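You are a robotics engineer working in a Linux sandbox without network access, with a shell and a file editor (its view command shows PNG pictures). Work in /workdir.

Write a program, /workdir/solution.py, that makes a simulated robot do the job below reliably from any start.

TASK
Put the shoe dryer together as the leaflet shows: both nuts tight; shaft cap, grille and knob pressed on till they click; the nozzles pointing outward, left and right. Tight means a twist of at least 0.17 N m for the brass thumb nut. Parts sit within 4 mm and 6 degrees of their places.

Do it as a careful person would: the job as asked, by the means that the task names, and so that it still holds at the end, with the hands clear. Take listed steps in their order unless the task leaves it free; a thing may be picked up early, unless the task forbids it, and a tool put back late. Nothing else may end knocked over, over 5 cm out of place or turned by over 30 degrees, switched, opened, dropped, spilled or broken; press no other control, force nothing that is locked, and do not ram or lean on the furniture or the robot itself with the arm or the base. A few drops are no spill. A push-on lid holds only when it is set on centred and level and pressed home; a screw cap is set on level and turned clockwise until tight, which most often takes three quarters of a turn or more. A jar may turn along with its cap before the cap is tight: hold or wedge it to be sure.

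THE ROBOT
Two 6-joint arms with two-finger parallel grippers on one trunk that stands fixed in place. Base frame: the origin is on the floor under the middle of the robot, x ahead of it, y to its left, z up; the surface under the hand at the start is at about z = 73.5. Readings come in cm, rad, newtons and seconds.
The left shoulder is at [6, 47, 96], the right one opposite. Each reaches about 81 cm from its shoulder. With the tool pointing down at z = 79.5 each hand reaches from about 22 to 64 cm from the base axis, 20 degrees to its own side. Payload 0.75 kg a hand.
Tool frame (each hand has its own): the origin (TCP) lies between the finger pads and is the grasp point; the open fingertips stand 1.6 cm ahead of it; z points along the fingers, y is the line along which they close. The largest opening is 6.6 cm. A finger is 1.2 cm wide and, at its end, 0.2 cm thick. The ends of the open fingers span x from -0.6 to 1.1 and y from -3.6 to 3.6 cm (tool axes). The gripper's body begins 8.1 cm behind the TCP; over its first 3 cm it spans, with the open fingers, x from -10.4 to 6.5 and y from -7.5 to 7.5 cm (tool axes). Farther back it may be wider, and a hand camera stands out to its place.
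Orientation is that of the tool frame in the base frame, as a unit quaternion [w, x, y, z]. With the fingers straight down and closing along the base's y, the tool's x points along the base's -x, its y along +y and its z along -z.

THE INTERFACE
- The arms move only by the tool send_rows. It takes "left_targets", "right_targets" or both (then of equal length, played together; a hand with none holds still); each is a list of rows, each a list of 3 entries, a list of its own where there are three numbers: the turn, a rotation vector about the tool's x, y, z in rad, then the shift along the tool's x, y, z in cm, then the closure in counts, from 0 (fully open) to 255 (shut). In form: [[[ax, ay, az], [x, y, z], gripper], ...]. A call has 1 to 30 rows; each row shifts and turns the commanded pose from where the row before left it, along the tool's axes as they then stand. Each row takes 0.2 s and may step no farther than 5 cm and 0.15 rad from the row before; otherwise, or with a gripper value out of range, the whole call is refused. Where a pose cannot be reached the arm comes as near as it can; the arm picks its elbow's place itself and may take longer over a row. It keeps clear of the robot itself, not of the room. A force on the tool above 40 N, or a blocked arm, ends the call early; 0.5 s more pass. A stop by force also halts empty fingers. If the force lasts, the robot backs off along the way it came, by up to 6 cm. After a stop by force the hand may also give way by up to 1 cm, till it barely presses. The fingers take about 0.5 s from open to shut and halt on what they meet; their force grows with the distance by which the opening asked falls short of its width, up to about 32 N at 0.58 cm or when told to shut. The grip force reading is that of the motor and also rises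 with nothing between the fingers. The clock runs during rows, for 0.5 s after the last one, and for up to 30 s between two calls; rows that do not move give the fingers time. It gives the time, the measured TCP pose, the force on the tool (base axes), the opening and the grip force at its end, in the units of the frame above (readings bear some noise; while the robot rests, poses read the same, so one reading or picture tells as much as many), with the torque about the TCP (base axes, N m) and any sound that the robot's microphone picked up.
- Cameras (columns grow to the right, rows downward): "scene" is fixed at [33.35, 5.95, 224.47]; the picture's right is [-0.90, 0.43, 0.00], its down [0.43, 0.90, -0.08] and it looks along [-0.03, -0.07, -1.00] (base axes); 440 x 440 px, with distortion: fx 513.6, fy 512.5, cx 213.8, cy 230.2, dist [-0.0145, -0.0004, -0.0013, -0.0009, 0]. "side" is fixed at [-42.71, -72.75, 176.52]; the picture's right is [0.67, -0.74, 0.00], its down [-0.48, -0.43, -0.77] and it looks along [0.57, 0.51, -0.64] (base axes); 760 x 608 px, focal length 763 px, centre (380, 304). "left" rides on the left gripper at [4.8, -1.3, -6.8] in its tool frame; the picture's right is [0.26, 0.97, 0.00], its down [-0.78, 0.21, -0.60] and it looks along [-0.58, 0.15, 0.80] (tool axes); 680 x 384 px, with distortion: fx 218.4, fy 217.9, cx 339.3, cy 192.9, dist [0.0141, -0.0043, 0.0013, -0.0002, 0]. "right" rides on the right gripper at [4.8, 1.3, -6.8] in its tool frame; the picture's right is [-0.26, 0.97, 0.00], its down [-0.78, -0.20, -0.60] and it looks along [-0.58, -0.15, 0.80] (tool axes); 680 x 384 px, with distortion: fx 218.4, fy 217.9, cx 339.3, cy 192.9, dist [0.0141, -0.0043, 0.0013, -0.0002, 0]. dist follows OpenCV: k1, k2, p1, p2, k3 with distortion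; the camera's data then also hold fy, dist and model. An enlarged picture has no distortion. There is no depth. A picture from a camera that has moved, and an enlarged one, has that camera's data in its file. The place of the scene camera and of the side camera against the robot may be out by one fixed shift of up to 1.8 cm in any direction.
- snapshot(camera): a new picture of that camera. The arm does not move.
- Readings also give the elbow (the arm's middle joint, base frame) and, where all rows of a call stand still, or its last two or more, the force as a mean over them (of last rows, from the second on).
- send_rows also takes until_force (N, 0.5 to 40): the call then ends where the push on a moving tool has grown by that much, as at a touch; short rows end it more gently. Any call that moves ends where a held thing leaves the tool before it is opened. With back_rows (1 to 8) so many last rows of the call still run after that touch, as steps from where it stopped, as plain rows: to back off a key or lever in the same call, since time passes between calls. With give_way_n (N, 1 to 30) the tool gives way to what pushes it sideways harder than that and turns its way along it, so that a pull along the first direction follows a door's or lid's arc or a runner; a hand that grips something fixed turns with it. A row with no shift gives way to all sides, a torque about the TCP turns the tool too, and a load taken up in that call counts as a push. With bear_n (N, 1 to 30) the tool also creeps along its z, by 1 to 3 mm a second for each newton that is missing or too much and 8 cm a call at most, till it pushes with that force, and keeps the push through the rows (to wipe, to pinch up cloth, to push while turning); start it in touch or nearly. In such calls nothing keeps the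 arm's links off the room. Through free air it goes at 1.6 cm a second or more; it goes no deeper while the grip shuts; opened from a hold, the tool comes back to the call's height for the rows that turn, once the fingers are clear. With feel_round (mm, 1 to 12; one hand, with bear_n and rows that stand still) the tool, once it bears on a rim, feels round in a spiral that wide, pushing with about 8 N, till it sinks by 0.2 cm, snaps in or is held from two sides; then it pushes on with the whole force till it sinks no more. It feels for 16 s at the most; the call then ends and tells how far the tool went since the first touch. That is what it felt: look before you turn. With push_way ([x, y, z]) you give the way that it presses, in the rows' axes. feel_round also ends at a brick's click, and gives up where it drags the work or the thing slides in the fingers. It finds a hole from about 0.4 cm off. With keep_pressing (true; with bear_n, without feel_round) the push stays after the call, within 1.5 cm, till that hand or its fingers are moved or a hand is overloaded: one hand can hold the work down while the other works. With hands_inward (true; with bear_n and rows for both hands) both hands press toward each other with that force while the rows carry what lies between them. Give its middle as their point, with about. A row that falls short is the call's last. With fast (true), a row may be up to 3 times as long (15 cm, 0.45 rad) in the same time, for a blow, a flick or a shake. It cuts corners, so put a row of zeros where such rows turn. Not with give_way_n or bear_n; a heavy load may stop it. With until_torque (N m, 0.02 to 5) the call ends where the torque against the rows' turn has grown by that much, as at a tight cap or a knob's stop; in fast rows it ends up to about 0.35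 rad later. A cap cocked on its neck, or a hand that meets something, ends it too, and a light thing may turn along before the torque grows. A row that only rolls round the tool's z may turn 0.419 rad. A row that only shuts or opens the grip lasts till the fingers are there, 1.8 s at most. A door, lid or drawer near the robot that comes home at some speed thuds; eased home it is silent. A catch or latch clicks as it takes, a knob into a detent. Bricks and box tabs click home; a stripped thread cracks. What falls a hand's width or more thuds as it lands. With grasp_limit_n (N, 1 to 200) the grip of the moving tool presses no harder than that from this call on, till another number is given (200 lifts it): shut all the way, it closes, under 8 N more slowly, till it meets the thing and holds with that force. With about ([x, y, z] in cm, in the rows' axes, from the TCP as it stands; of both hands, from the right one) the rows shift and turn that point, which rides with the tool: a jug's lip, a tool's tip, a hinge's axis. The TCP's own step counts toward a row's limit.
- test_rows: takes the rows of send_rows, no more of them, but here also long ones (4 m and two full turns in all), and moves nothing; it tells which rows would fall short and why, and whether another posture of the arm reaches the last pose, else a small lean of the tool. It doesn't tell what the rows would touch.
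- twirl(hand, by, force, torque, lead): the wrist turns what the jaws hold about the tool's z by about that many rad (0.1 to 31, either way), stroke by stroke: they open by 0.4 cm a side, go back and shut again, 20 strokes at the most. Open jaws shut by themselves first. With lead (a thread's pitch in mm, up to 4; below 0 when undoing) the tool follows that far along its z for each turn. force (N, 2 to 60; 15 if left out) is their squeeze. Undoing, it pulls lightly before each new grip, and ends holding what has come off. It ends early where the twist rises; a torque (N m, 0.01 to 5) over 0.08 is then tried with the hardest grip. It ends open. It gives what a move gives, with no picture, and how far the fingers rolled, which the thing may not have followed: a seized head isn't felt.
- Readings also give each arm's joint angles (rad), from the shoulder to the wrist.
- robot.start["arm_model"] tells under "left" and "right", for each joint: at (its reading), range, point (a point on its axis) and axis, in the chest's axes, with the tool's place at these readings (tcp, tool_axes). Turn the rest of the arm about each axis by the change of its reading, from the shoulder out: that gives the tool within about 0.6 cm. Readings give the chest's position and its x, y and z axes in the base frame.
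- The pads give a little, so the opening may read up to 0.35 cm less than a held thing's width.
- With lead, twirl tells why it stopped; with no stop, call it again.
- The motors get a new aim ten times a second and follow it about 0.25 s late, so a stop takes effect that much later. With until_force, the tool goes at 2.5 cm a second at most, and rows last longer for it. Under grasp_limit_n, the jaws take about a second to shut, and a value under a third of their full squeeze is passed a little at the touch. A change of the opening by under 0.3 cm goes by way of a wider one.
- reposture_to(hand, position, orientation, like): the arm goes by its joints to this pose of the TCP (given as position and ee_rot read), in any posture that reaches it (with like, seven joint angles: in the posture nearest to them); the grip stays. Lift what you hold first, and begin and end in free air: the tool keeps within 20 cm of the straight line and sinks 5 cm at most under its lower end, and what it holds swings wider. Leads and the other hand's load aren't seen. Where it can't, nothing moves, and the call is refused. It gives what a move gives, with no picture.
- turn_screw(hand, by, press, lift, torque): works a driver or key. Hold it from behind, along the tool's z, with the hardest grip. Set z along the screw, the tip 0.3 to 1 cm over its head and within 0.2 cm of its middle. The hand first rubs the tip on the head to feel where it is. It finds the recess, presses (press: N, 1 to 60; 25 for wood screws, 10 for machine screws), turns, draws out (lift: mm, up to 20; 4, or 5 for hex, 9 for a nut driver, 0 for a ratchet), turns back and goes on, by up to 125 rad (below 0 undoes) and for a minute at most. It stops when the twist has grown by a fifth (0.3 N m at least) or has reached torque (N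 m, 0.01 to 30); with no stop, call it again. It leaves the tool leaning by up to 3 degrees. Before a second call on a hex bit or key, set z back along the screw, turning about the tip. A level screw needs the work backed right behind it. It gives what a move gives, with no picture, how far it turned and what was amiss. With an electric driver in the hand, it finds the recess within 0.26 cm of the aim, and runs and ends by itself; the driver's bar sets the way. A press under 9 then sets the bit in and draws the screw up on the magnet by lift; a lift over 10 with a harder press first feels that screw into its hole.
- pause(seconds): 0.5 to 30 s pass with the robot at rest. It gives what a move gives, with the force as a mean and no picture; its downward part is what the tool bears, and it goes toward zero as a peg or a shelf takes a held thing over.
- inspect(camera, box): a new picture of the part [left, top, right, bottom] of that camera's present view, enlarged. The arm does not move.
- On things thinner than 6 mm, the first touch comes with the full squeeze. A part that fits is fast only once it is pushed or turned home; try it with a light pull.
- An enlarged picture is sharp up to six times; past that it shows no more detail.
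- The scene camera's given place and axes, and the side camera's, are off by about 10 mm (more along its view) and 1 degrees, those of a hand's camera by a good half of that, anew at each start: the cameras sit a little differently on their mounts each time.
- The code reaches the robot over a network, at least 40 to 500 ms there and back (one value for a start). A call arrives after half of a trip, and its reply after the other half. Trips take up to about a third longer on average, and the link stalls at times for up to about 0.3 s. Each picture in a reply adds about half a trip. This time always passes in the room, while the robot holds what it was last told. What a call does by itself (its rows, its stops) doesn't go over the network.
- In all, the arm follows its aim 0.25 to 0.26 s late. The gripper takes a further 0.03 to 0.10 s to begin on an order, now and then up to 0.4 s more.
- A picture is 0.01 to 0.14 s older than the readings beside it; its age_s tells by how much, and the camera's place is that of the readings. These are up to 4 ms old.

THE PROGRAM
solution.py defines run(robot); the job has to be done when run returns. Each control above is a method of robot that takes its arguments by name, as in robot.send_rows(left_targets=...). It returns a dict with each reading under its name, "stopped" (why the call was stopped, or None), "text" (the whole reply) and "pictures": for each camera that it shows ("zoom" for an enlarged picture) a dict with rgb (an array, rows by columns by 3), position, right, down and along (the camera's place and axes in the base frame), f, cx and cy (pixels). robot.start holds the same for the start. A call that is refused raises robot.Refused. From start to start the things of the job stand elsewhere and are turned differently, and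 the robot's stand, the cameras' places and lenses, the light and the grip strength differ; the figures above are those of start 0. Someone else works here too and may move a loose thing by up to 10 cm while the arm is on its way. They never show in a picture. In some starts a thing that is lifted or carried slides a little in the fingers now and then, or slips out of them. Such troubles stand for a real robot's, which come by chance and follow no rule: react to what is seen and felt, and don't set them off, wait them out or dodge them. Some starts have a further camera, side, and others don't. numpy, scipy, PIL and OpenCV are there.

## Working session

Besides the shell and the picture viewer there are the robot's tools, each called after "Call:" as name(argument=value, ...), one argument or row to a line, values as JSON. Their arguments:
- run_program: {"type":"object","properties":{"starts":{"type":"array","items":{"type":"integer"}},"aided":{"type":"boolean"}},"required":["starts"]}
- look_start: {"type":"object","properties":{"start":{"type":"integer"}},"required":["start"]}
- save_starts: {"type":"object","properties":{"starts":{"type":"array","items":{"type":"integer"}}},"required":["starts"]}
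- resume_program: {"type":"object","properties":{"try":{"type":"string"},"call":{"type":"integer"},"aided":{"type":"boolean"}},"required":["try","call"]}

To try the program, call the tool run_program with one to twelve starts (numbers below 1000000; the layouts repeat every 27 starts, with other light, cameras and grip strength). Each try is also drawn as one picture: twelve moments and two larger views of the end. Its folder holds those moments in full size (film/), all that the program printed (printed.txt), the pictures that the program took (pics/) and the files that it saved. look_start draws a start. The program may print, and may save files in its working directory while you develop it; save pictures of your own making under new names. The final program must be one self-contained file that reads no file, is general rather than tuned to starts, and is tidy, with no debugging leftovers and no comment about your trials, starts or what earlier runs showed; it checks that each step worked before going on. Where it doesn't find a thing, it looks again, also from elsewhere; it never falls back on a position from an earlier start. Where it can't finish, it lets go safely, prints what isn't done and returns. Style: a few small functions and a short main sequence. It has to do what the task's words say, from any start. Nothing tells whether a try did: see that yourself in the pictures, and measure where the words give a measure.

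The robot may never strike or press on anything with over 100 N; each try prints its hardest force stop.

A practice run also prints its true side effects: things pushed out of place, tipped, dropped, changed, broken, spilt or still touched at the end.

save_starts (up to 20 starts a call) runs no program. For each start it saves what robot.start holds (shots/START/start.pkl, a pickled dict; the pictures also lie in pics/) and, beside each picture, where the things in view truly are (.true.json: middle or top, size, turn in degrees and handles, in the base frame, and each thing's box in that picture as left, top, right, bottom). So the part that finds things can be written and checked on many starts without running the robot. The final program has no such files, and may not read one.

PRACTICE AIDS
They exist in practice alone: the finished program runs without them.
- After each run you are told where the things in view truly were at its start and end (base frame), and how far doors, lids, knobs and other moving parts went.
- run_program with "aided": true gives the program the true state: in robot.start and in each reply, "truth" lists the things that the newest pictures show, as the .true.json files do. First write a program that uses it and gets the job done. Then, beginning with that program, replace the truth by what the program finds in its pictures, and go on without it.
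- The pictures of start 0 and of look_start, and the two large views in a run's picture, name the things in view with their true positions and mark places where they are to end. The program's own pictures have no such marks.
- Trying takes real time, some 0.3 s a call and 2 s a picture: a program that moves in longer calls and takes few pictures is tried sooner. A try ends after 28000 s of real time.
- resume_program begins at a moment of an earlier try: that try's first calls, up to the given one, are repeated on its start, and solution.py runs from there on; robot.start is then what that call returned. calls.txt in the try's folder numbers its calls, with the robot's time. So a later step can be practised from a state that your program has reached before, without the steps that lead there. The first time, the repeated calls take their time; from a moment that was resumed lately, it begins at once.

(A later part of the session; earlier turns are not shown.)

Call:
run_program(
  starts=[242,219,244,248,252,253,257,261,269,265],
  aided=true,
)

```text
start 242: the program ran to its end; ended at 1105 s after 710 calls; force stops 0; side effects: none; picture: runs/037_start242/film.png
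truly, at the start (base frame, cm): dryer housing middle [50.2, -4.3, 77.5], turned -174.0 degrees; yellow fan wheel middle [50.4, 10.8, 74.6], turned 176.0 degrees; blue filter middle [37.0, 30.7, 76.5], turned 26.0 degrees; green charcoal pot middle [58.3, 11.4, 75.6], turned 1.0 degrees; blue filter middle [38.9, 26.8, 76.5], turned 26.0 degrees; green charcoal pot middle [29.9, 27.3, 75.6], turned 74.0 degrees; dryer lid middle [57.7, 34.6, 74.8], turned -104.0 degrees; long air tube middle [46.1, -47.2, 80.6], turned -128.0 degrees; orange nozzle middle [35.5, -19.9, 77.1], turned 164.0 degrees; long air tube middle [59.8, -43.6, 80.6], turned -12.0 degrees; orange nozzle middle [55.4, -26.9, 77.1], turned 76.0 degrees; short air tube middle [30.9, -3.6, 77.6], turned -131.0 degrees; orange nozzle middle [47.1, -32.0, 77.9], turned 180.0 degrees; short air tube middle [66.6, -18.9, 77.6], turned -179.0 degrees; orange nozzle middle [37.7, -48.7, 75.0], turned -109.0 degrees; red shaft cap middle [38.6, 11.2, 74.2], turned -134.0 degrees
truly, at the end (base frame, cm): dryer housing middle [44.1, -1.0, 77.5], turned -171.0 degrees; yellow fan wheel middle [50.4, 10.8, 74.6], turned 176.0 degrees; blue filter middle [37.0, 30.7, 76.5], turned 26.0 degrees; green charcoal pot middle [58.3, 11.4, 75.6], turned 1.0 degrees; blue filter middle [38.9, 26.8, 76.5], turned 26.0 degrees; green charcoal pot middle [29.9, 27.3, 75.6], turned 74.0 degrees; dryer lid middle [44.1, -1.1, 81.0], turned -171.0 degrees; long air tube middle [46.1, -47.2, 80.6], turned -128.0 degrees; orange nozzle middle [35.5, -19.9, 77.1], turned 164.0 degrees; long air tube middle [59.8, -43.6, 80.6], turned -12.0 degrees; orange nozzle middle [55.4, -26.9, 77.1], turned 76.0 degrees; short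 air tube middle [37.4, 41.2, 77.6], turned -107.0 degrees; orange nozzle middle [47.1, -32.0, 77.9], turned 180.0 degrees; short air tube middle [66.6, -18.9, 77.6], turned -179.0 degrees; orange nozzle middle [37.7, -48.7, 75.0], turned -109.0 degrees; red shaft cap middle [38.6, 11.2, 74.2], turned -134.0 degrees

start 219: the program ran to its end; ended at 967 s after 551 calls; force stops 0; side effects: none; picture: runs/037_start219/film.png
truly, at the start (base frame, cm): dryer housing middle [52.5, 1.6, 77.5], turned 120.0 degrees; yellow fan wheel middle [31.6, 9.8, 74.6], turned -140.0 degrees; blue filter middle [37.2, 45.6, 76.5], turned -26.0 degrees; green charcoal pot middle [30.0, 26.3, 75.6], turned -149.0 degrees; blue filter middle [35.3, 41.6, 76.5], turned -26.0 degrees; green charcoal pot middle [37.7, 22.4, 75.6], turned 60.0 degrees; dryer lid middle [54.0, 34.5, 74.8], turned -76.0 degrees; long air tube middle [35.2, -29.0, 80.6], turned -83.0 degrees; orange nozzle middle [49.3, -18.9, 77.9], turned -180.0 degrees; long air tube middle [36.2, -40.0, 80.6], turned 172.0 degrees; orange nozzle middle [40.7, -20.3, 77.1], turned 17.0 degrees; short air tube middle [41.7, -49.5, 77.6], turned 134.0 degrees; orange nozzle middle [49.1, -30.0, 77.9], turned -180.0 degrees; short air tube middle [53.3, -47.1, 77.6], turned 151.0 degrees; orange nozzle middle [67.2, -37.2, 77.1], turned -159.0 degrees; red shaft cap middle [35.9, -3.6, 74.2], turned 23.0 degrees
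truly, at the end (base frame, cm): dryer housing middle [43.6, 4.7, 77.5], turned 122.0 degrees; yellow fan wheel middle [30.9, 35.1, 74.6], turned 70.0 degrees; blue filter middle [37.2, 45.6, 76.5], turned -26.0 degrees; green charcoal pot middle [30.0, 26.3, 75.6], turned -149.0 degrees; blue filter middle [35.3, 41.6, 76.5], turned -26.0 degrees; green charcoal pot middle [37.7, 22.4, 75.6], turned 60.0 degrees; dryer lid middle [43.7, 4.7, 81.0], turned 122.0 degrees; long air tube middle [35.2, -29.0, 80.6], turned -83.0 degrees; orange nozzle middle [49.3, -18.9, 77.9], turned -180.0 degrees; long air tube middle [36.2, -40.0, 80.6], turned 172.0 degrees; orange nozzle middle [40.7, -20.3, 77.1], turned 17.0 degrees; short air tube middle [41.7, -49.5, 77.6], turned 134.0 degrees; orange nozzle middle [49.1, -30.0, 77.9], turned -180.0 degrees; short air tube middle [53.3, -47.1, 77.6], turned 151.0 degrees; orange nozzle middle [67.2, -37.2, 77.1], turned -159.0 degrees; red shaft cap middle [35.9, -3.6, 74.2], turned 23.0 degrees

start 244: the program ran to its end; ended at 5717 s after 3394 calls; force stops 0; side effects: none; picture: runs/037_start244/film.png
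truly, at the start (base frame, cm): dryer housing middle [49.8, -9.2, 77.5], turned -94.0 degrees; yellow fan wheel middle [35.2, -9.5, 74.6], turned 17.0 degrees; blue filter middle [34.8, 35.3, 76.5], turned -16.0 degrees; green charcoal pot middle [34.4, 12.9, 75.6], turned 128.0 degrees; blue filter middle [33.6, 31.0, 76.5], turned -16.0 degrees; green charcoal pot middle [35.0, -0.6, 75.6], turned 81.0 degrees; dryer lid middle [51.2, 22.3, 74.8], turned -84.0 degrees; long air tube middle [70.7, -29.1, 80.6], turned -62.0 degrees; orange nozzle middle [29.8, -22.5, 77.1], turned -119.0 degrees; long air tube middle [63.6, -36.4, 80.6], turned -44.0 degrees; orange nozzle middle [39.8, -36.7, 77.1], turned 97.0 degrees; short air tube middle [73.1, -46.0, 77.6], turned 122.0 degrees; orange nozzle middle [48.3, -39.5, 77.9], turned -19.0 degrees; short air tube middle [64.2, -24.1, 77.6], turned 5.0 degrees; orange nozzle middle [46.9, -64.5, 75.0], turned -57.0 degrees; red shaft cap middle [29.1, -2.9, 74.2], turned 136.0 degrees
truly, at the end (base frame, cm): dryer housing middle [31.6, -16.6, 77.5], turned -59.0 degrees; yellow fan wheel middle [32.0, -43.7, 74.6], turned -79.0 degrees; blue filter middle [34.8, 35.3, 76.5], turned -16.0 degrees; green charcoal pot middle [34.4, 12.9, 75.6], turned 128.0 degrees; blue filter middle [33.6, 31.0, 76.5], turned -16.0 degrees; green charcoal pot middle [58.2, -53.6, 75.6], turned 81.0 degrees; dryer lid middle [31.4, -16.6, 81.0], turned -59.0 degrees; long air tube middle [70.7, -29.1, 80.6], turned -62.0 degrees; orange nozzle middle [60.8, -43.1, 77.1], turned 45.0 degrees; long air tube middle [63.6, -36.4, 80.6], turned -44.0 degrees; orange nozzle middle [39.8, -36.7, 77.1], turned 97.0 degrees; short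 air tube middle [73.1, -46.0, 77.6], turned 122.0 degrees; orange nozzle middle [48.3, -39.5, 77.9], turned -19.0 degrees; short air tube middle [64.2, -24.1, 77.6], turned 5.0 degrees; orange nozzle middle [46.9, -64.5, 75.0], turned -57.0 degrees; red shaft cap middle [14.7, -5.5, 5.4], turned 36.0 degrees

start 248: the program ran to its end; ended at 1035 s after 596 calls; force stops 0; side effects: none; picture: runs/037_start248/film.png
truly, at the start (base frame, cm): dryer housing middle [46.2, -1.8, 77.5], turned -86.0 degrees; yellow fan wheel middle [30.8, 4.6, 74.6], turned 13.0 degrees; blue filter middle [30.6, 28.6, 76.5], turned 1.0 degrees; green charcoal pot middle [34.7, 42.9, 75.6], turned 114.0 degrees; blue filter middle [30.7, 24.2, 76.5], turned 1.0 degrees; green charcoal pot middle [38.6, 17.0, 75.6], turned -168.0 degrees; dryer lid middle [50.5, 30.4, 74.8], turned 91.0 degrees; long air tube middle [31.1, -37.7, 80.6], turned 84.0 degrees; orange nozzle middle [57.7, -19.7, 77.9], turned 171.0 degrees; long air tube middle [43.3, -51.0, 80.6], turned -164.0 degrees; orange nozzle middle [42.2, -34.4, 77.1], turned -102.0 degrees; short air tube middle [30.9, -16.1, 77.6], turned 161.0 degrees; orange nozzle middle [43.7, -42.7, 77.1], turned 31.0 degrees; short air tube middle [31.9, -27.0, 77.6], turned 26.0 degrees; orange nozzle middle [54.4, -40.4, 77.9], turned 171.0 degrees; red shaft cap middle [58.7, 5.2, 74.2], turned 151.0 degrees
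truly, at the end (base frame, cm): dryer housing middle [37.2, -4.3, 77.5], turned -85.0 degrees; yellow fan wheel middle [31.7, 35.8, 74.6], turned 92.0 degrees; blue filter middle [30.6, 28.6, 76.5], turned 1.0 degrees; green charcoal pot middle [34.7, 42.9, 75.6], turned 114.0 degrees; blue filter middle [30.7, 24.2, 76.5], turned 1.0 degrees; green charcoal pot middle [38.6, 17.0, 75.6], turned -168.0 degrees; dryer lid middle [37.3, -4.3, 81.0], turned -86.0 degrees; long air tube middle [31.1, -37.7, 80.6], turned 84.0 degrees; orange nozzle middle [57.7, -19.7, 77.9], turned 171.0 degrees; long air tube middle [43.3, -51.0, 80.6], turned -164.0 degrees; orange nozzle middle [42.2, -34.4, 77.1], turned -102.0 degrees; short air tube middle [34.6, -48.6, 77.6], turned 132.0 degrees; orange nozzle middle [43.7, -42.7, 77.1], turned 31.0 degrees; short air tube middle [49.0, -29.3, 77.6], turned 116.0 degrees; orange nozzle middle [54.4, -40.4, 77.9], turned 171.0 degrees; red shaft cap middle [58.7, 5.2, 74.2], turned 151.0 degrees

start 252: the program ran to its end; ended at 1331 s after 859 calls; force stops 0; side effects: none; picture: runs/037_start252/film.png
truly, at the start (base frame, cm): dryer housing middle [46.5, -4.7, 77.5], turned 92.0 degrees; yellow fan wheel middle [28.3, 0.7, 74.6], turned -73.0 degrees; blue filter middle [28.3, 37.9, 76.5], turned 11.0 degrees; green charcoal pot middle [24.1, -11.9, 75.6], turned 153.0 degrees; blue filter middle [29.1, 33.6, 76.5], turned 11.0 degrees; green charcoal pot middle [31.8, 25.7, 75.6], turned -125.0 degrees; dryer lid middle [44.8, 31.5, 74.8], turned -85.0 degrees; long air tube middle [57.4, -36.2, 80.6], turned -136.0 degrees; orange nozzle middle [37.6, -23.9, 77.1], turned -48.0 degrees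; long air tube middle [50.7, -53.3, 80.6], turned 50.0 degrees; orange nozzle middle [33.8, -31.4, 77.1], turned -174.0 degrees; short air tube middle [50.2, -25.2, 77.6], turned 119.0 degrees; orange nozzle middle [43.5, -35.2, 77.9], turned -147.0 degrees; short air tube middle [27.8, -39.7, 77.6], turned -15.0 degrees; orange nozzle middle [58.1, -45.9, 75.0], turned -25.0 degrees; red shaft cap middle [26.3, 21.1, 74.2], turned -14.0 degrees
truly, at the end (base frame, cm): dryer housing middle [30.6, -7.6, 77.5], turned 83.0 degrees; yellow fan wheel middle [32.3, 18.3, 74.6], turned -69.0 degrees; blue filter middle [28.3, 37.9, 76.5], turned 11.0 degrees; green charcoal pot middle [32.1, -49.2, 75.6], turned -34.0 degrees; blue filter middle [29.1, 33.6, 76.5], turned 11.0 degrees; green charcoal pot middle [31.8, 25.7, 75.6], turned -125.0 degrees; dryer lid middle [30.5, -7.6, 81.0], turned 82.0 degrees; long air tube middle [57.4, -36.2, 80.6], turned -136.0 degrees; orange nozzle middle [37.8, -24.7, 77.1], turned -44.0 degrees; long air tube middle [50.7, -53.3, 80.6], turned 50.0 degrees; orange nozzle middle [33.8, -31.4, 77.1], turned -174.0 degrees; short air tube middle [50.2, -25.2, 77.6], turned 119.0 degrees; orange nozzle middle [43.5, -35.2, 77.9], turned -147.0 degrees; short air tube middle [27.8, -39.7, 77.6], turned -15.0 degrees; orange nozzle middle [58.1, -45.9, 75.0], turned -25.0 degrees; red shaft cap middle [26.3, 21.1, 74.2], turned -14.0 degrees

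start 253: the program ran to its end; ended at 882 s after 584 calls; force stops 0; side effects: none; picture: runs/037_start253/film.png
truly, at the start (base frame, cm): dryer housing middle [48.9, 2.6, 77.5], turned -87.0 degrees; yellow fan wheel middle [30.4, 14.5, 74.6], turned -157.0 degrees; blue filter middle [33.3, 40.2, 76.5], turned -6.0 degrees; green charcoal pot middle [33.9, -6.8, 75.6], turned -158.0 degrees; blue filter middle [32.9, 35.8, 76.5], turned -6.0 degrees; green charcoal pot middle [29.2, 5.9, 75.6], turned 163.0 degrees; dryer lid middle [49.8, 36.5, 74.8], turned -86.0 degrees; long air tube middle [60.8, -19.3, 80.6], turned 125.0 degrees; orange nozzle middle [40.1, -19.2, 77.1], turned 95.0 degrees; long air tube middle [61.3, -0.1, 80.6], turned 122.0 degrees; orange nozzle middle [53.2, -21.6, 77.1], turned 105.0 degrees; short air tube middle [40.6, -42.7, 77.6], turned 3.0 degrees; orange nozzle middle [63.0, -29.3, 77.1], turned 110.0 degrees; short air tube middle [72.7, -16.0, 77.6], turned -167.0 degrees; orange nozzle middle [60.8, -38.3, 77.1], turned -92.0 degrees; red shaft cap middle [29.5, -14.1, 74.2], turned 6.0 degrees
truly, at the end (base frame, cm): dryer housing middle [36.4, 3.1, 77.5], turned -85.0 degrees; yellow fan wheel middle [37.6, 23.2, 74.6], turned 149.0 degrees; blue filter middle [33.3, 40.2, 76.5], turned -6.0 degrees; green charcoal pot middle [54.6, -46.8, 75.6], turned -140.0 degrees; blue filter middle [32.9, 35.8, 76.5], turned -6.0 degrees; green charcoal pot middle [32.9, 48.4, 75.6], turned -167.0 degrees; dryer lid middle [36.5, 3.2, 81.0], turned -84.0 degrees; long air tube middle [60.8, -19.3, 80.6], turned 125.0 degrees; orange nozzle middle [40.1, -19.2, 77.1], turned 95.0 degrees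; long air tube middle [61.3, -0.1, 80.6], turned 122.0 degrees; orange nozzle middle [53.2, -21.6, 77.1], turned 105.0 degrees; short air tube middle [40.6, -42.7, 77.6], turned 3.0 degrees; orange nozzle middle [63.0, -29.3, 77.1], turned 110.0 degrees; short air tube middle [72.7, -16.0, 77.6], turned -167.0 degrees; orange nozzle middle [60.8, -38.3, 77.1], turned -92.0 degrees; red shaft cap middle [29.5, -14.1, 74.2], turned 6.0 degrees

start 257: the program ran to its end; ended at 902 s after 512 calls; force stops 0; side effects: none; picture: runs/037_start257/film.png
truly, at the start (base frame, cm): dryer housing middle [48.0, -9.9, 77.5], turned -89.0 degrees; yellow fan wheel middle [32.7, -5.5, 74.6], turned 93.0 degrees; blue filter middle [41.9, 26.4, 76.5], turned -18.0 degrees; green charcoal pot middle [31.9, 8.3, 75.6], turned 66.0 degrees; blue filter middle [40.5, 22.2, 76.5], turned -18.0 degrees; green charcoal pot middle [60.9, -10.0, 75.6], turned -149.0 degrees; dryer lid middle [54.7, 20.1, 74.8], turned -89.0 degrees; long air tube middle [72.8, -44.1, 80.6], turned 14.0 degrees; orange nozzle middle [40.6, -33.8, 77.1], turned 5.0 degrees; long air tube middle [66.2, -26.5, 80.6], turned 54.0 degrees; orange nozzle middle [65.5, -39.6, 75.4], turned -22.0 degrees; short air tube middle [58.8, -31.3, 77.6], turned 178.0 degrees; orange nozzle middle [42.8, -45.3, 77.1], turned -154.0 degrees; short air tube middle [29.2, -33.7, 77.6], turned -13.0 degrees; orange nozzle middle [33.6, -41.4, 77.1], turned 108.0 degrees; red shaft cap middle [32.4, 24.3, 74.2], turned -130.0 degrees
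truly, at the end (base frame, cm): dryer housing middle [44.9, -11.7, 77.5], turned -88.0 degrees; yellow fan wheel middle [34.2, 32.9, 74.6], turned 105.0 degrees; blue filter middle [41.9, 26.4, 76.5], turned -18.0 degrees; green charcoal pot middle [31.9, 8.3, 75.6], turned 66.0 degrees; blue filter middle [40.5, 22.2, 76.5], turned -18.0 degrees; green charcoal pot middle [60.9, -10.0, 75.6], turned -149.0 degrees; dryer lid middle [44.8, -11.7, 81.0], turned -88.0 degrees; long air tube middle [72.8, -44.1, 80.6], turned 14.0 degrees; orange nozzle middle [40.6, -33.8, 77.1], turned 5.0 degrees; long air tube middle [66.2, -26.5, 80.6], turned 54.0 degrees; orange nozzle middle [65.5, -39.6, 75.4], turned -22.0 degrees; short air tube middle [58.8, -31.3, 77.6], turned 178.0 degrees; orange nozzle middle [42.8, -45.3, 77.1], turned -154.0 degrees; short air tube middle [29.2, -33.7, 77.6], turned -13.0 degrees; orange nozzle middle [33.6, -41.4, 77.1], turned 108.0 degrees; red shaft cap middle [32.4, 24.3, 74.2], turned -130.0 degrees

start 261: the program ran to its end; ended at 999 s after 602 calls; force stops 0; side effects: none; picture: runs/037_start261/film.png
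truly, at the start (base frame, cm): dryer housing middle [53.8, 1.0, 77.5], turned 93.0 degrees; yellow fan wheel middle [29.6, 15.1, 74.6], turned 130.0 degrees; blue filter middle [36.4, 37.8, 76.5], turned -27.0 degrees; green charcoal pot middle [37.2, 3.8, 75.6], turned 16.0 degrees; blue filter middle [34.4, 33.9, 76.5], turned -27.0 degrees; green charcoal pot middle [35.9, -11.9, 75.6], turned 84.0 degrees; dryer lid middle [50.4, 31.9, 74.8], turned -82.0 degrees; long air tube middle [43.9, -45.0, 80.6], turned 70.0 degrees; orange nozzle middle [47.1, -18.0, 77.9], turned -180.0 degrees; long air tube middle [32.9, -22.6, 80.6], turned -110.0 degrees; orange nozzle middle [42.6, -25.8, 77.1], turned 59.0 degrees; short air tube middle [69.0, -34.7, 77.6], turned -78.0 degrees; orange nozzle middle [48.1, -33.9, 77.9], turned 20.0 degrees; short air tube middle [73.8, -21.8, 77.6], turned -120.0 degrees; orange nozzle middle [54.1, -47.5, 77.1], turned 156.0 degrees; red shaft cap middle [33.6, -2.1, 74.2], turned 144.0 degrees
truly, at the end (base frame, cm): dryer housing middle [39.8, 1.0, 77.5], turned 95.0 degrees; yellow fan wheel middle [34.6, 47.7, 74.6], turned -25.0 degrees; blue filter middle [36.4, 37.8, 76.5], turned -27.0 degrees; green charcoal pot middle [34.8, 24.0, 75.6], turned 16.0 degrees; blue filter middle [34.4, 33.9, 76.5], turned -27.0 degrees; green charcoal pot middle [35.0, -43.3, 75.6], turned 175.0 degrees; dryer lid middle [39.9, 1.0, 81.0], turned 94.0 degrees; long air tube middle [43.9, -45.0, 80.6], turned 70.0 degrees; orange nozzle middle [47.1, -18.0, 77.9], turned -180.0 degrees; long air tube middle [32.9, -22.6, 80.6], turned -110.0 degrees; orange nozzle middle [42.6, -25.8, 77.1], turned 59.0 degrees; short air tube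 middle [69.0, -34.7, 77.6], turned -78.0 degrees; orange nozzle middle [48.1, -33.9, 77.9], turned 20.0 degrees; short air tube middle [73.8, -21.8, 77.6], turned -120.0 degrees; orange nozzle middle [54.1, -47.5, 77.1], turned 156.0 degrees; red shaft cap middle [34.9, -33.8, 74.2], turned -72.0 degrees

start 269: the program ran to its end; ended at 830 s after 508 calls; force stops 0; side effects: none; picture: runs/037_start269/film.png
truly, at the start (base frame, cm): dryer housing middle [50.2, -4.3, 77.5], turned -174.0 degrees; yellow fan wheel middle [50.4, 10.8, 74.6], turned 176.0 degrees; blue filter middle [37.0, 30.7, 76.5], turned 26.0 degrees; green charcoal pot middle [58.3, 11.4, 75.6], turned 1.0 degrees; blue filter middle [38.9, 26.8, 76.5], turned 26.0 degrees; green charcoal pot middle [29.9, 27.3, 75.6], turned 74.0 degrees; dryer lid middle [57.7, 34.6, 74.8], turned -104.0 degrees; long air tube middle [46.1, -47.2, 80.6], turned -128.0 degrees; orange nozzle middle [35.5, -19.9, 77.1], turned 164.0 degrees; long air tube middle [59.8, -43.6, 80.6], turned -12.0 degrees; orange nozzle middle [55.4, -26.9, 77.1], turned 76.0 degrees; short air tube middle [30.9, -3.6, 77.6], turned -131.0 degrees; orange nozzle middle [47.1, -32.0, 77.9], turned 180.0 degrees; short air tube middle [66.6, -18.9, 77.6], turned -179.0 degrees; orange nozzle middle [37.7, -48.7, 75.0], turned -109.0 degrees; red shaft cap middle [38.6, 11.2, 74.2], turned -134.0 degrees
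truly, at the end (base frame, cm): dryer housing middle [42.8, -2.9, 77.5], turned -168.0 degrees; yellow fan wheel middle [50.4, 10.8, 74.6], turned 176.0 degrees; blue filter middle [37.0, 30.7, 76.5], turned 26.0 degrees; green charcoal pot middle [58.3, 11.4, 75.6], turned 1.0 degrees; blue filter middle [38.9, 26.8, 76.5], turned 26.0 degrees; green charcoal pot middle [29.9, 27.3, 75.6], turned 74.0 degrees; dryer lid middle [42.8, -2.8, 81.0], turned -167.0 degrees; long air tube middle [46.1, -47.2, 80.6], turned -128.0 degrees; orange nozzle middle [35.5, -19.9, 77.1], turned 164.0 degrees; long air tube middle [59.8, -43.6, 80.6], turned -12.0 degrees; orange nozzle middle [55.4, -26.9, 77.1], turned 76.0 degrees; short air tube middle [38.8, -28.9, 77.6], turned -130.0 degrees; orange nozzle middle [47.1, -32.0, 77.9], turned 180.0 degrees; short air tube middle [66.6, -18.9, 77.6], turned -179.0 degrees; orange nozzle middle [37.7, -48.7, 75.0], turned -109.0 degrees; red shaft cap middle [38.6, 11.2, 74.2], turned -134.0 degrees

start 265: the program ran to its end; ended at 111 s after 59 calls; force stops 0; side effects: none; picture: runs/037_start265/film.png
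truly, at the start (base frame, cm): dryer housing middle [46.2, -8.3, 77.5], turned 179.0 degrees; yellow fan wheel middle [26.4, -0.1, 74.6], turned -58.0 degrees; blue filter middle [34.1, 29.5, 76.5], turned 0.0 degrees; green charcoal pot middle [31.5, 14.9, 75.6], turned 148.0 degrees; blue filter middle [34.0, 25.1, 76.5], turned 0.0 degrees; green charcoal pot middle [35.5, 7.2, 75.6], turned -153.0 degrees; dryer lid middle [50.8, 18.3, 74.8], turned -89.0 degrees; long air tube middle [52.2, -62.0, 80.6], turned 128.0 degrees; orange nozzle middle [36.8, -30.4, 77.1], turned 37.0 degrees; long air tube middle [54.5, -28.3, 80.6], turned 66.0 degrees; orange nozzle middle [50.5, -37.4, 77.1], turned 12.0 degrees; short air tube middle [53.2, -44.3, 77.6], turned -106.0 degrees; orange nozzle middle [33.1, -45.8, 77.1], turned -171.0 degrees; short air tube middle [33.9, -23.2, 77.6], turned -11.0 degrees; orange nozzle middle [31.8, -54.8, 77.1], turned -40.0 degrees; red shaft cap middle [25.3, 8.4, 74.2], turned 59.0 degrees
truly, at the end (base frame, cm): dryer housing middle [46.2, -8.3, 77.5], turned 179.0 degrees; yellow fan wheel middle [26.4, -0.1, 74.6], turned -58.0 degrees; blue filter middle [34.1, 29.5, 76.5], turned 0.0 degrees; green charcoal pot middle [31.5, 14.9, 75.6], turned 148.0 degrees; blue filter middle [34.0, 25.1, 76.5], turned 0.0 degrees; green charcoal pot middle [35.5, 7.2, 75.6], turned -153.0 degrees; dryer lid middle [50.8, 18.3, 74.8], turned -89.0 degrees; long air tube middle [52.2, -62.0, 80.6], turned 128.0 degrees; orange nozzle middle [36.8, -30.4, 77.1], turned 37.0 degrees; long air tube middle [54.5, -28.3, 80.6], turned 66.0 degrees; orange nozzle middle [50.5, -37.4, 77.1], turned 12.0 degrees; short air tube middle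 [53.2, -44.3, 77.6], turned -106.0 degrees; orange nozzle middle [33.1, -45.8, 77.1], turned -171.0 degrees; short air tube middle [33.9, -23.2, 77.6], turned -11.0 degrees; orange nozzle middle [31.8, -54.8, 77.1], turned -40.0 degrees; red shaft cap middle [25.3, 8.4, 74.2], turned 59.0 degrees
```

```bash
cd /workdir; for d in runs/037_start*; do echo == $d; grep "^Trouble\|^Stopped\|Not done\|put together\|Error\|FAKE\|SEARCHED" $d/log.txt | uniq -c | head -30; done; cat exp/nuts.py
```

```text
== runs/037_start219
== runs/037_start242
      2 Trouble: the nut is not tight yet
== runs/037_start244
      1 Trouble: the nut is not in the fingers
     12 Trouble: the nut is not tight yet
== runs/037_start248
      1 FAKE TURN [37.12 -4.33 73.7 ] -86.3841788253931
      1 FAKE BACK [37.01 -4.42 73.7 ] 93.75309471016965 True
== runs/037_start252
      4 Trouble: the fingers do not get round the fan
      2 Trouble: the fingers do not get round the knob
      2 Trouble: the fingers do not get round the fan
      2 Trouble: the fingers do not get round the knob
      1 Trouble: the nut is not tight yet
      1 FAKE TURN [29.91 -7.32 73.7 ] 82.12344427239007
      1 FAKE BACK [30.36 -7.27 73.7 ] 82.42068705182209 True
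== runs/037_start253
      1 SEARCHED [24.02 -8.34 73.5 ]
== runs/037_start257
      1 Trouble: the fan is not where it was
      1 SEARCHED [50.12 51.66 73.5 ]
== runs/037_start261
      1 SEARCHED [81.45 25.81 73.5 ]
== runs/037_start265
== runs/037_start269
      1 Trouble: the nut is not tight yet
      1 SEARCHED [79.8  27.58 73.5 ]
import time
T0=time.time()
@logged
def run(robot):
    cell=Cell(Counted(robot)); cell.start()
    try:
        bring_in_reach(cell)
        for k in ('fan','cap','filter','pot'): del SLOTS[k]
        for k in ('lid','nut'):
            for slot in cell.bench.in_order(SLOTS[k]): fill(cell,slot)
        if START%4==0:
            T=cell.bench.housing.T; print('FAKE TURN',T[:3,3],yaw_of(T)/DEG)
            cell.calibration.doubt_housing(0,0,T@flat(3,2,0,(70+START%7*30)*DEG)); cell.shift_housing(cell.calibration.housing())
            nut=cell.bench.fitted(SLOTS['nut'][0]); recover(cell,[nut],nut.slot,False)
            T=cell.bench.housing.T; print('FAKE BACK',T[:3,3],yaw_of(T)/DEG,bool(nut.slot))
        elif START%4==1:
            cell.bench.things=[t for t in cell.bench.things if t.kind!='knob']; print('SEARCHED',cell.search('knob').T[:3,3])
    finally: stand_down(cell)
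```

```bash
cd /workdir; diff src_036/j_hands.py src/j_hands.py; diff src_036/i_cell.py src/i_cell.py; diff src_036/k_job.py src/k_job.py; diff src_036/f_find.py src/f_find.py; wc -l src/*
```

```text
388a389
>     arm.bear(8 * UP, PADS)
403c404,406
<     """Grip the nut, turn it by up to this angle and open; tell whether it proved tight."""
---
>     """Grip the nut, turn it by up to this angle and open; tell whether it proved tight.
>     Bearing down on it starts the thread and keeps the housing from turning along."""
>     arm.relax()
409,412c412,414
<         if nut.turned < 7:
<             arm.nudge(np.array([0, 0, -0.12, 0, 0, 0]), place)
<         stopped = arm.sweep(first + angle, PADS, place, until_torque=0.12)
<     print("   stroke", round(nut.turned, 1), "twist", round(arm.twist, 2), "idle", round(idle, 2), arm.force, arm.width, str(stopped)[:70])  #dbg
---
>         arm.bear(4 * UP, PADS)
>         stopped = arm.sweep(first + angle, PADS, place, until_torque=0.1)
>     print("   stroke", round(nut.turned, 1), "twist", round(arm.twist, 2), "idle", round(idle, 2), arm.force, arm.width, arm.lag / DEG, str(stopped)[:150])  #dbg
414a417
>     arm.relax()
109,111c109,111
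<     def fit_housing(self, view, reach, unsure):
<         """The housing's pose in a view: near where it was or, failing that, up to reach cm away."""
<         (shape, view), T = self.landmark(view), self.bench.housing.T
---
>     def fit_housing(self, view, T, reach, unsure):
>         """The housing's pose in a view: near T or, failing that, up to reach cm away."""
>         shape, view = self.landmark(view)
124c124
<         fit = self.fit_housing(view, reach, doubt(0.7, 1) if self.calibration.settled else doubt(3, 5))
---
>         fit = self.fit_housing(view, T, reach, doubt(0.7, 1) if self.calibration.settled else doubt(3, 5))
181a182,198
>     def follow_housing(self, view):
>         """Find the housing again from above, by its lid if it has swung round; tell whether it has moved."""
>         T = self.bench.housing.T
>         fits = [self.fit_housing(view, T, 12, ON_TABLE)]
>         if fits[0].score < 0.35 and self.bench.fitted(SLOTS["lid"][0]):
>             high = copy.deepcopy(view)
>             high.level = FEET + RIM
>             fits += [self.fit_housing(view, flat(*lid[:2, 3], T[2, 3], yaw_of(lid)), 3, ON_TABLE)
>                      for lid in high.take("lid", 1, (T[:3, 3], 20))]
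>         fit = max(fits, key=lambda fit: fit.score)
>         change = offset(fit.T, T)
>         moved = fit.score > 0.25 and (norm(change[:2]) > 0.8 or abs(change[5]) > 2 * DEG)
>         if moved:
>             self.calibration.doubt_housing(1.0, 2 * DEG, fit.T)
>             self.shift_housing(self.calibration.housing())
>         return moved
> 
187,192c204
<         fit = self.fit_housing(view, 12, ON_TABLE)
<         change = offset(fit.T, bench.housing.T)
<         moved = fit.score > 0.25 and (norm(change[:2]) > 0.8 or abs(change[5]) > 2 * DEG)
<         if moved:
<             self.calibration.doubt_housing(1.0, 2 * DEG, fit.T)
<             self.shift_housing(self.calibration.housing())
---
>         moved = self.follow_housing(view)
53a54,55
>     if any(thing.slot for thing in lost):
>         cell.follow_housing(cell.overview())
131c133
<     housing = cell.fit_housing(view, 0, ON_TABLE).T
---
>     housing = cell.fit_housing(view, bench.housing.T, 0, ON_TABLE).T
28c28
<     "grille": Kind(1, "grey black", [0], 0, 0.38),
---
>     "grille": Kind(1, "grey black", [0], 0, 0.43),
169,170c169,182
<         belied = sum(ghost.kind == kind and norm(ghost.T[:3, 3] - fit.T[:3, 3]) < 1.5 for ghost in self.ghosts)
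<         return fit.score * min(1, share / 0.7) * min(1, fit.count / 45) * 0.75 ** belied
---
>         return fit.score * min(1, share / 0.7) * min(1, fit.count / 45) * self.trust(kind, fit.T)
> 
>     def trust(self, kind, T):
>         """Less for a find that a closer look has belied, or that lies far aside, among other jobs' things.
>         From afar the top of a bottle looks like a small part, so there must be bare wood round one."""
>         shape, aside = SHAPES[kind], abs(T[1, 3])
>         belied = sum(ghost.kind == kind and norm(ghost.T[:3, 3] - T[:3, 3]) < 1.5 for ghost in self.ghosts)
>         trust, far = 0.75 ** belied * (1 - 0.002 * aside), self.local(T[:3, 3])[2]
>         if far < 60 or kind not in SMALL + ("pot",):
>             return trust
>         outline = cv2.convexHull(self.pixels(carry(T, shape.corners)).astype(np.float32))[None, :, 0]
>         around = outline + unit(outline - self.pixels(carry(T, shape.middle))) * 0.6 * self.f / far
>         joined = np.mean((self.sample(self.strange, around) > 0.11) * self.sample(self.open, around))
>         return trust * (1 - 0.8 * joined) * (aside < 50 or kind == "pot")
187c199
<             merits = [self.merit(kind, fit, paint) * (1 - 0.002 * abs(fit.T[1, 3])) for fit in fits]
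---
>             merits = [self.merit(kind, fit, paint) for fit in fits]
   244 src/a_geom.py
   143 src/b_models.py
   212 src/c_track.py
   160 src/d_chain.py
   200 src/e_arm.py
   230 src/f_find.py
   188 src/g_plan.py
   293 src/h_bench.py
   289 src/i_cell.py
   478 src/j_hands.py
   168 src/k_job.py
  2605 total
```

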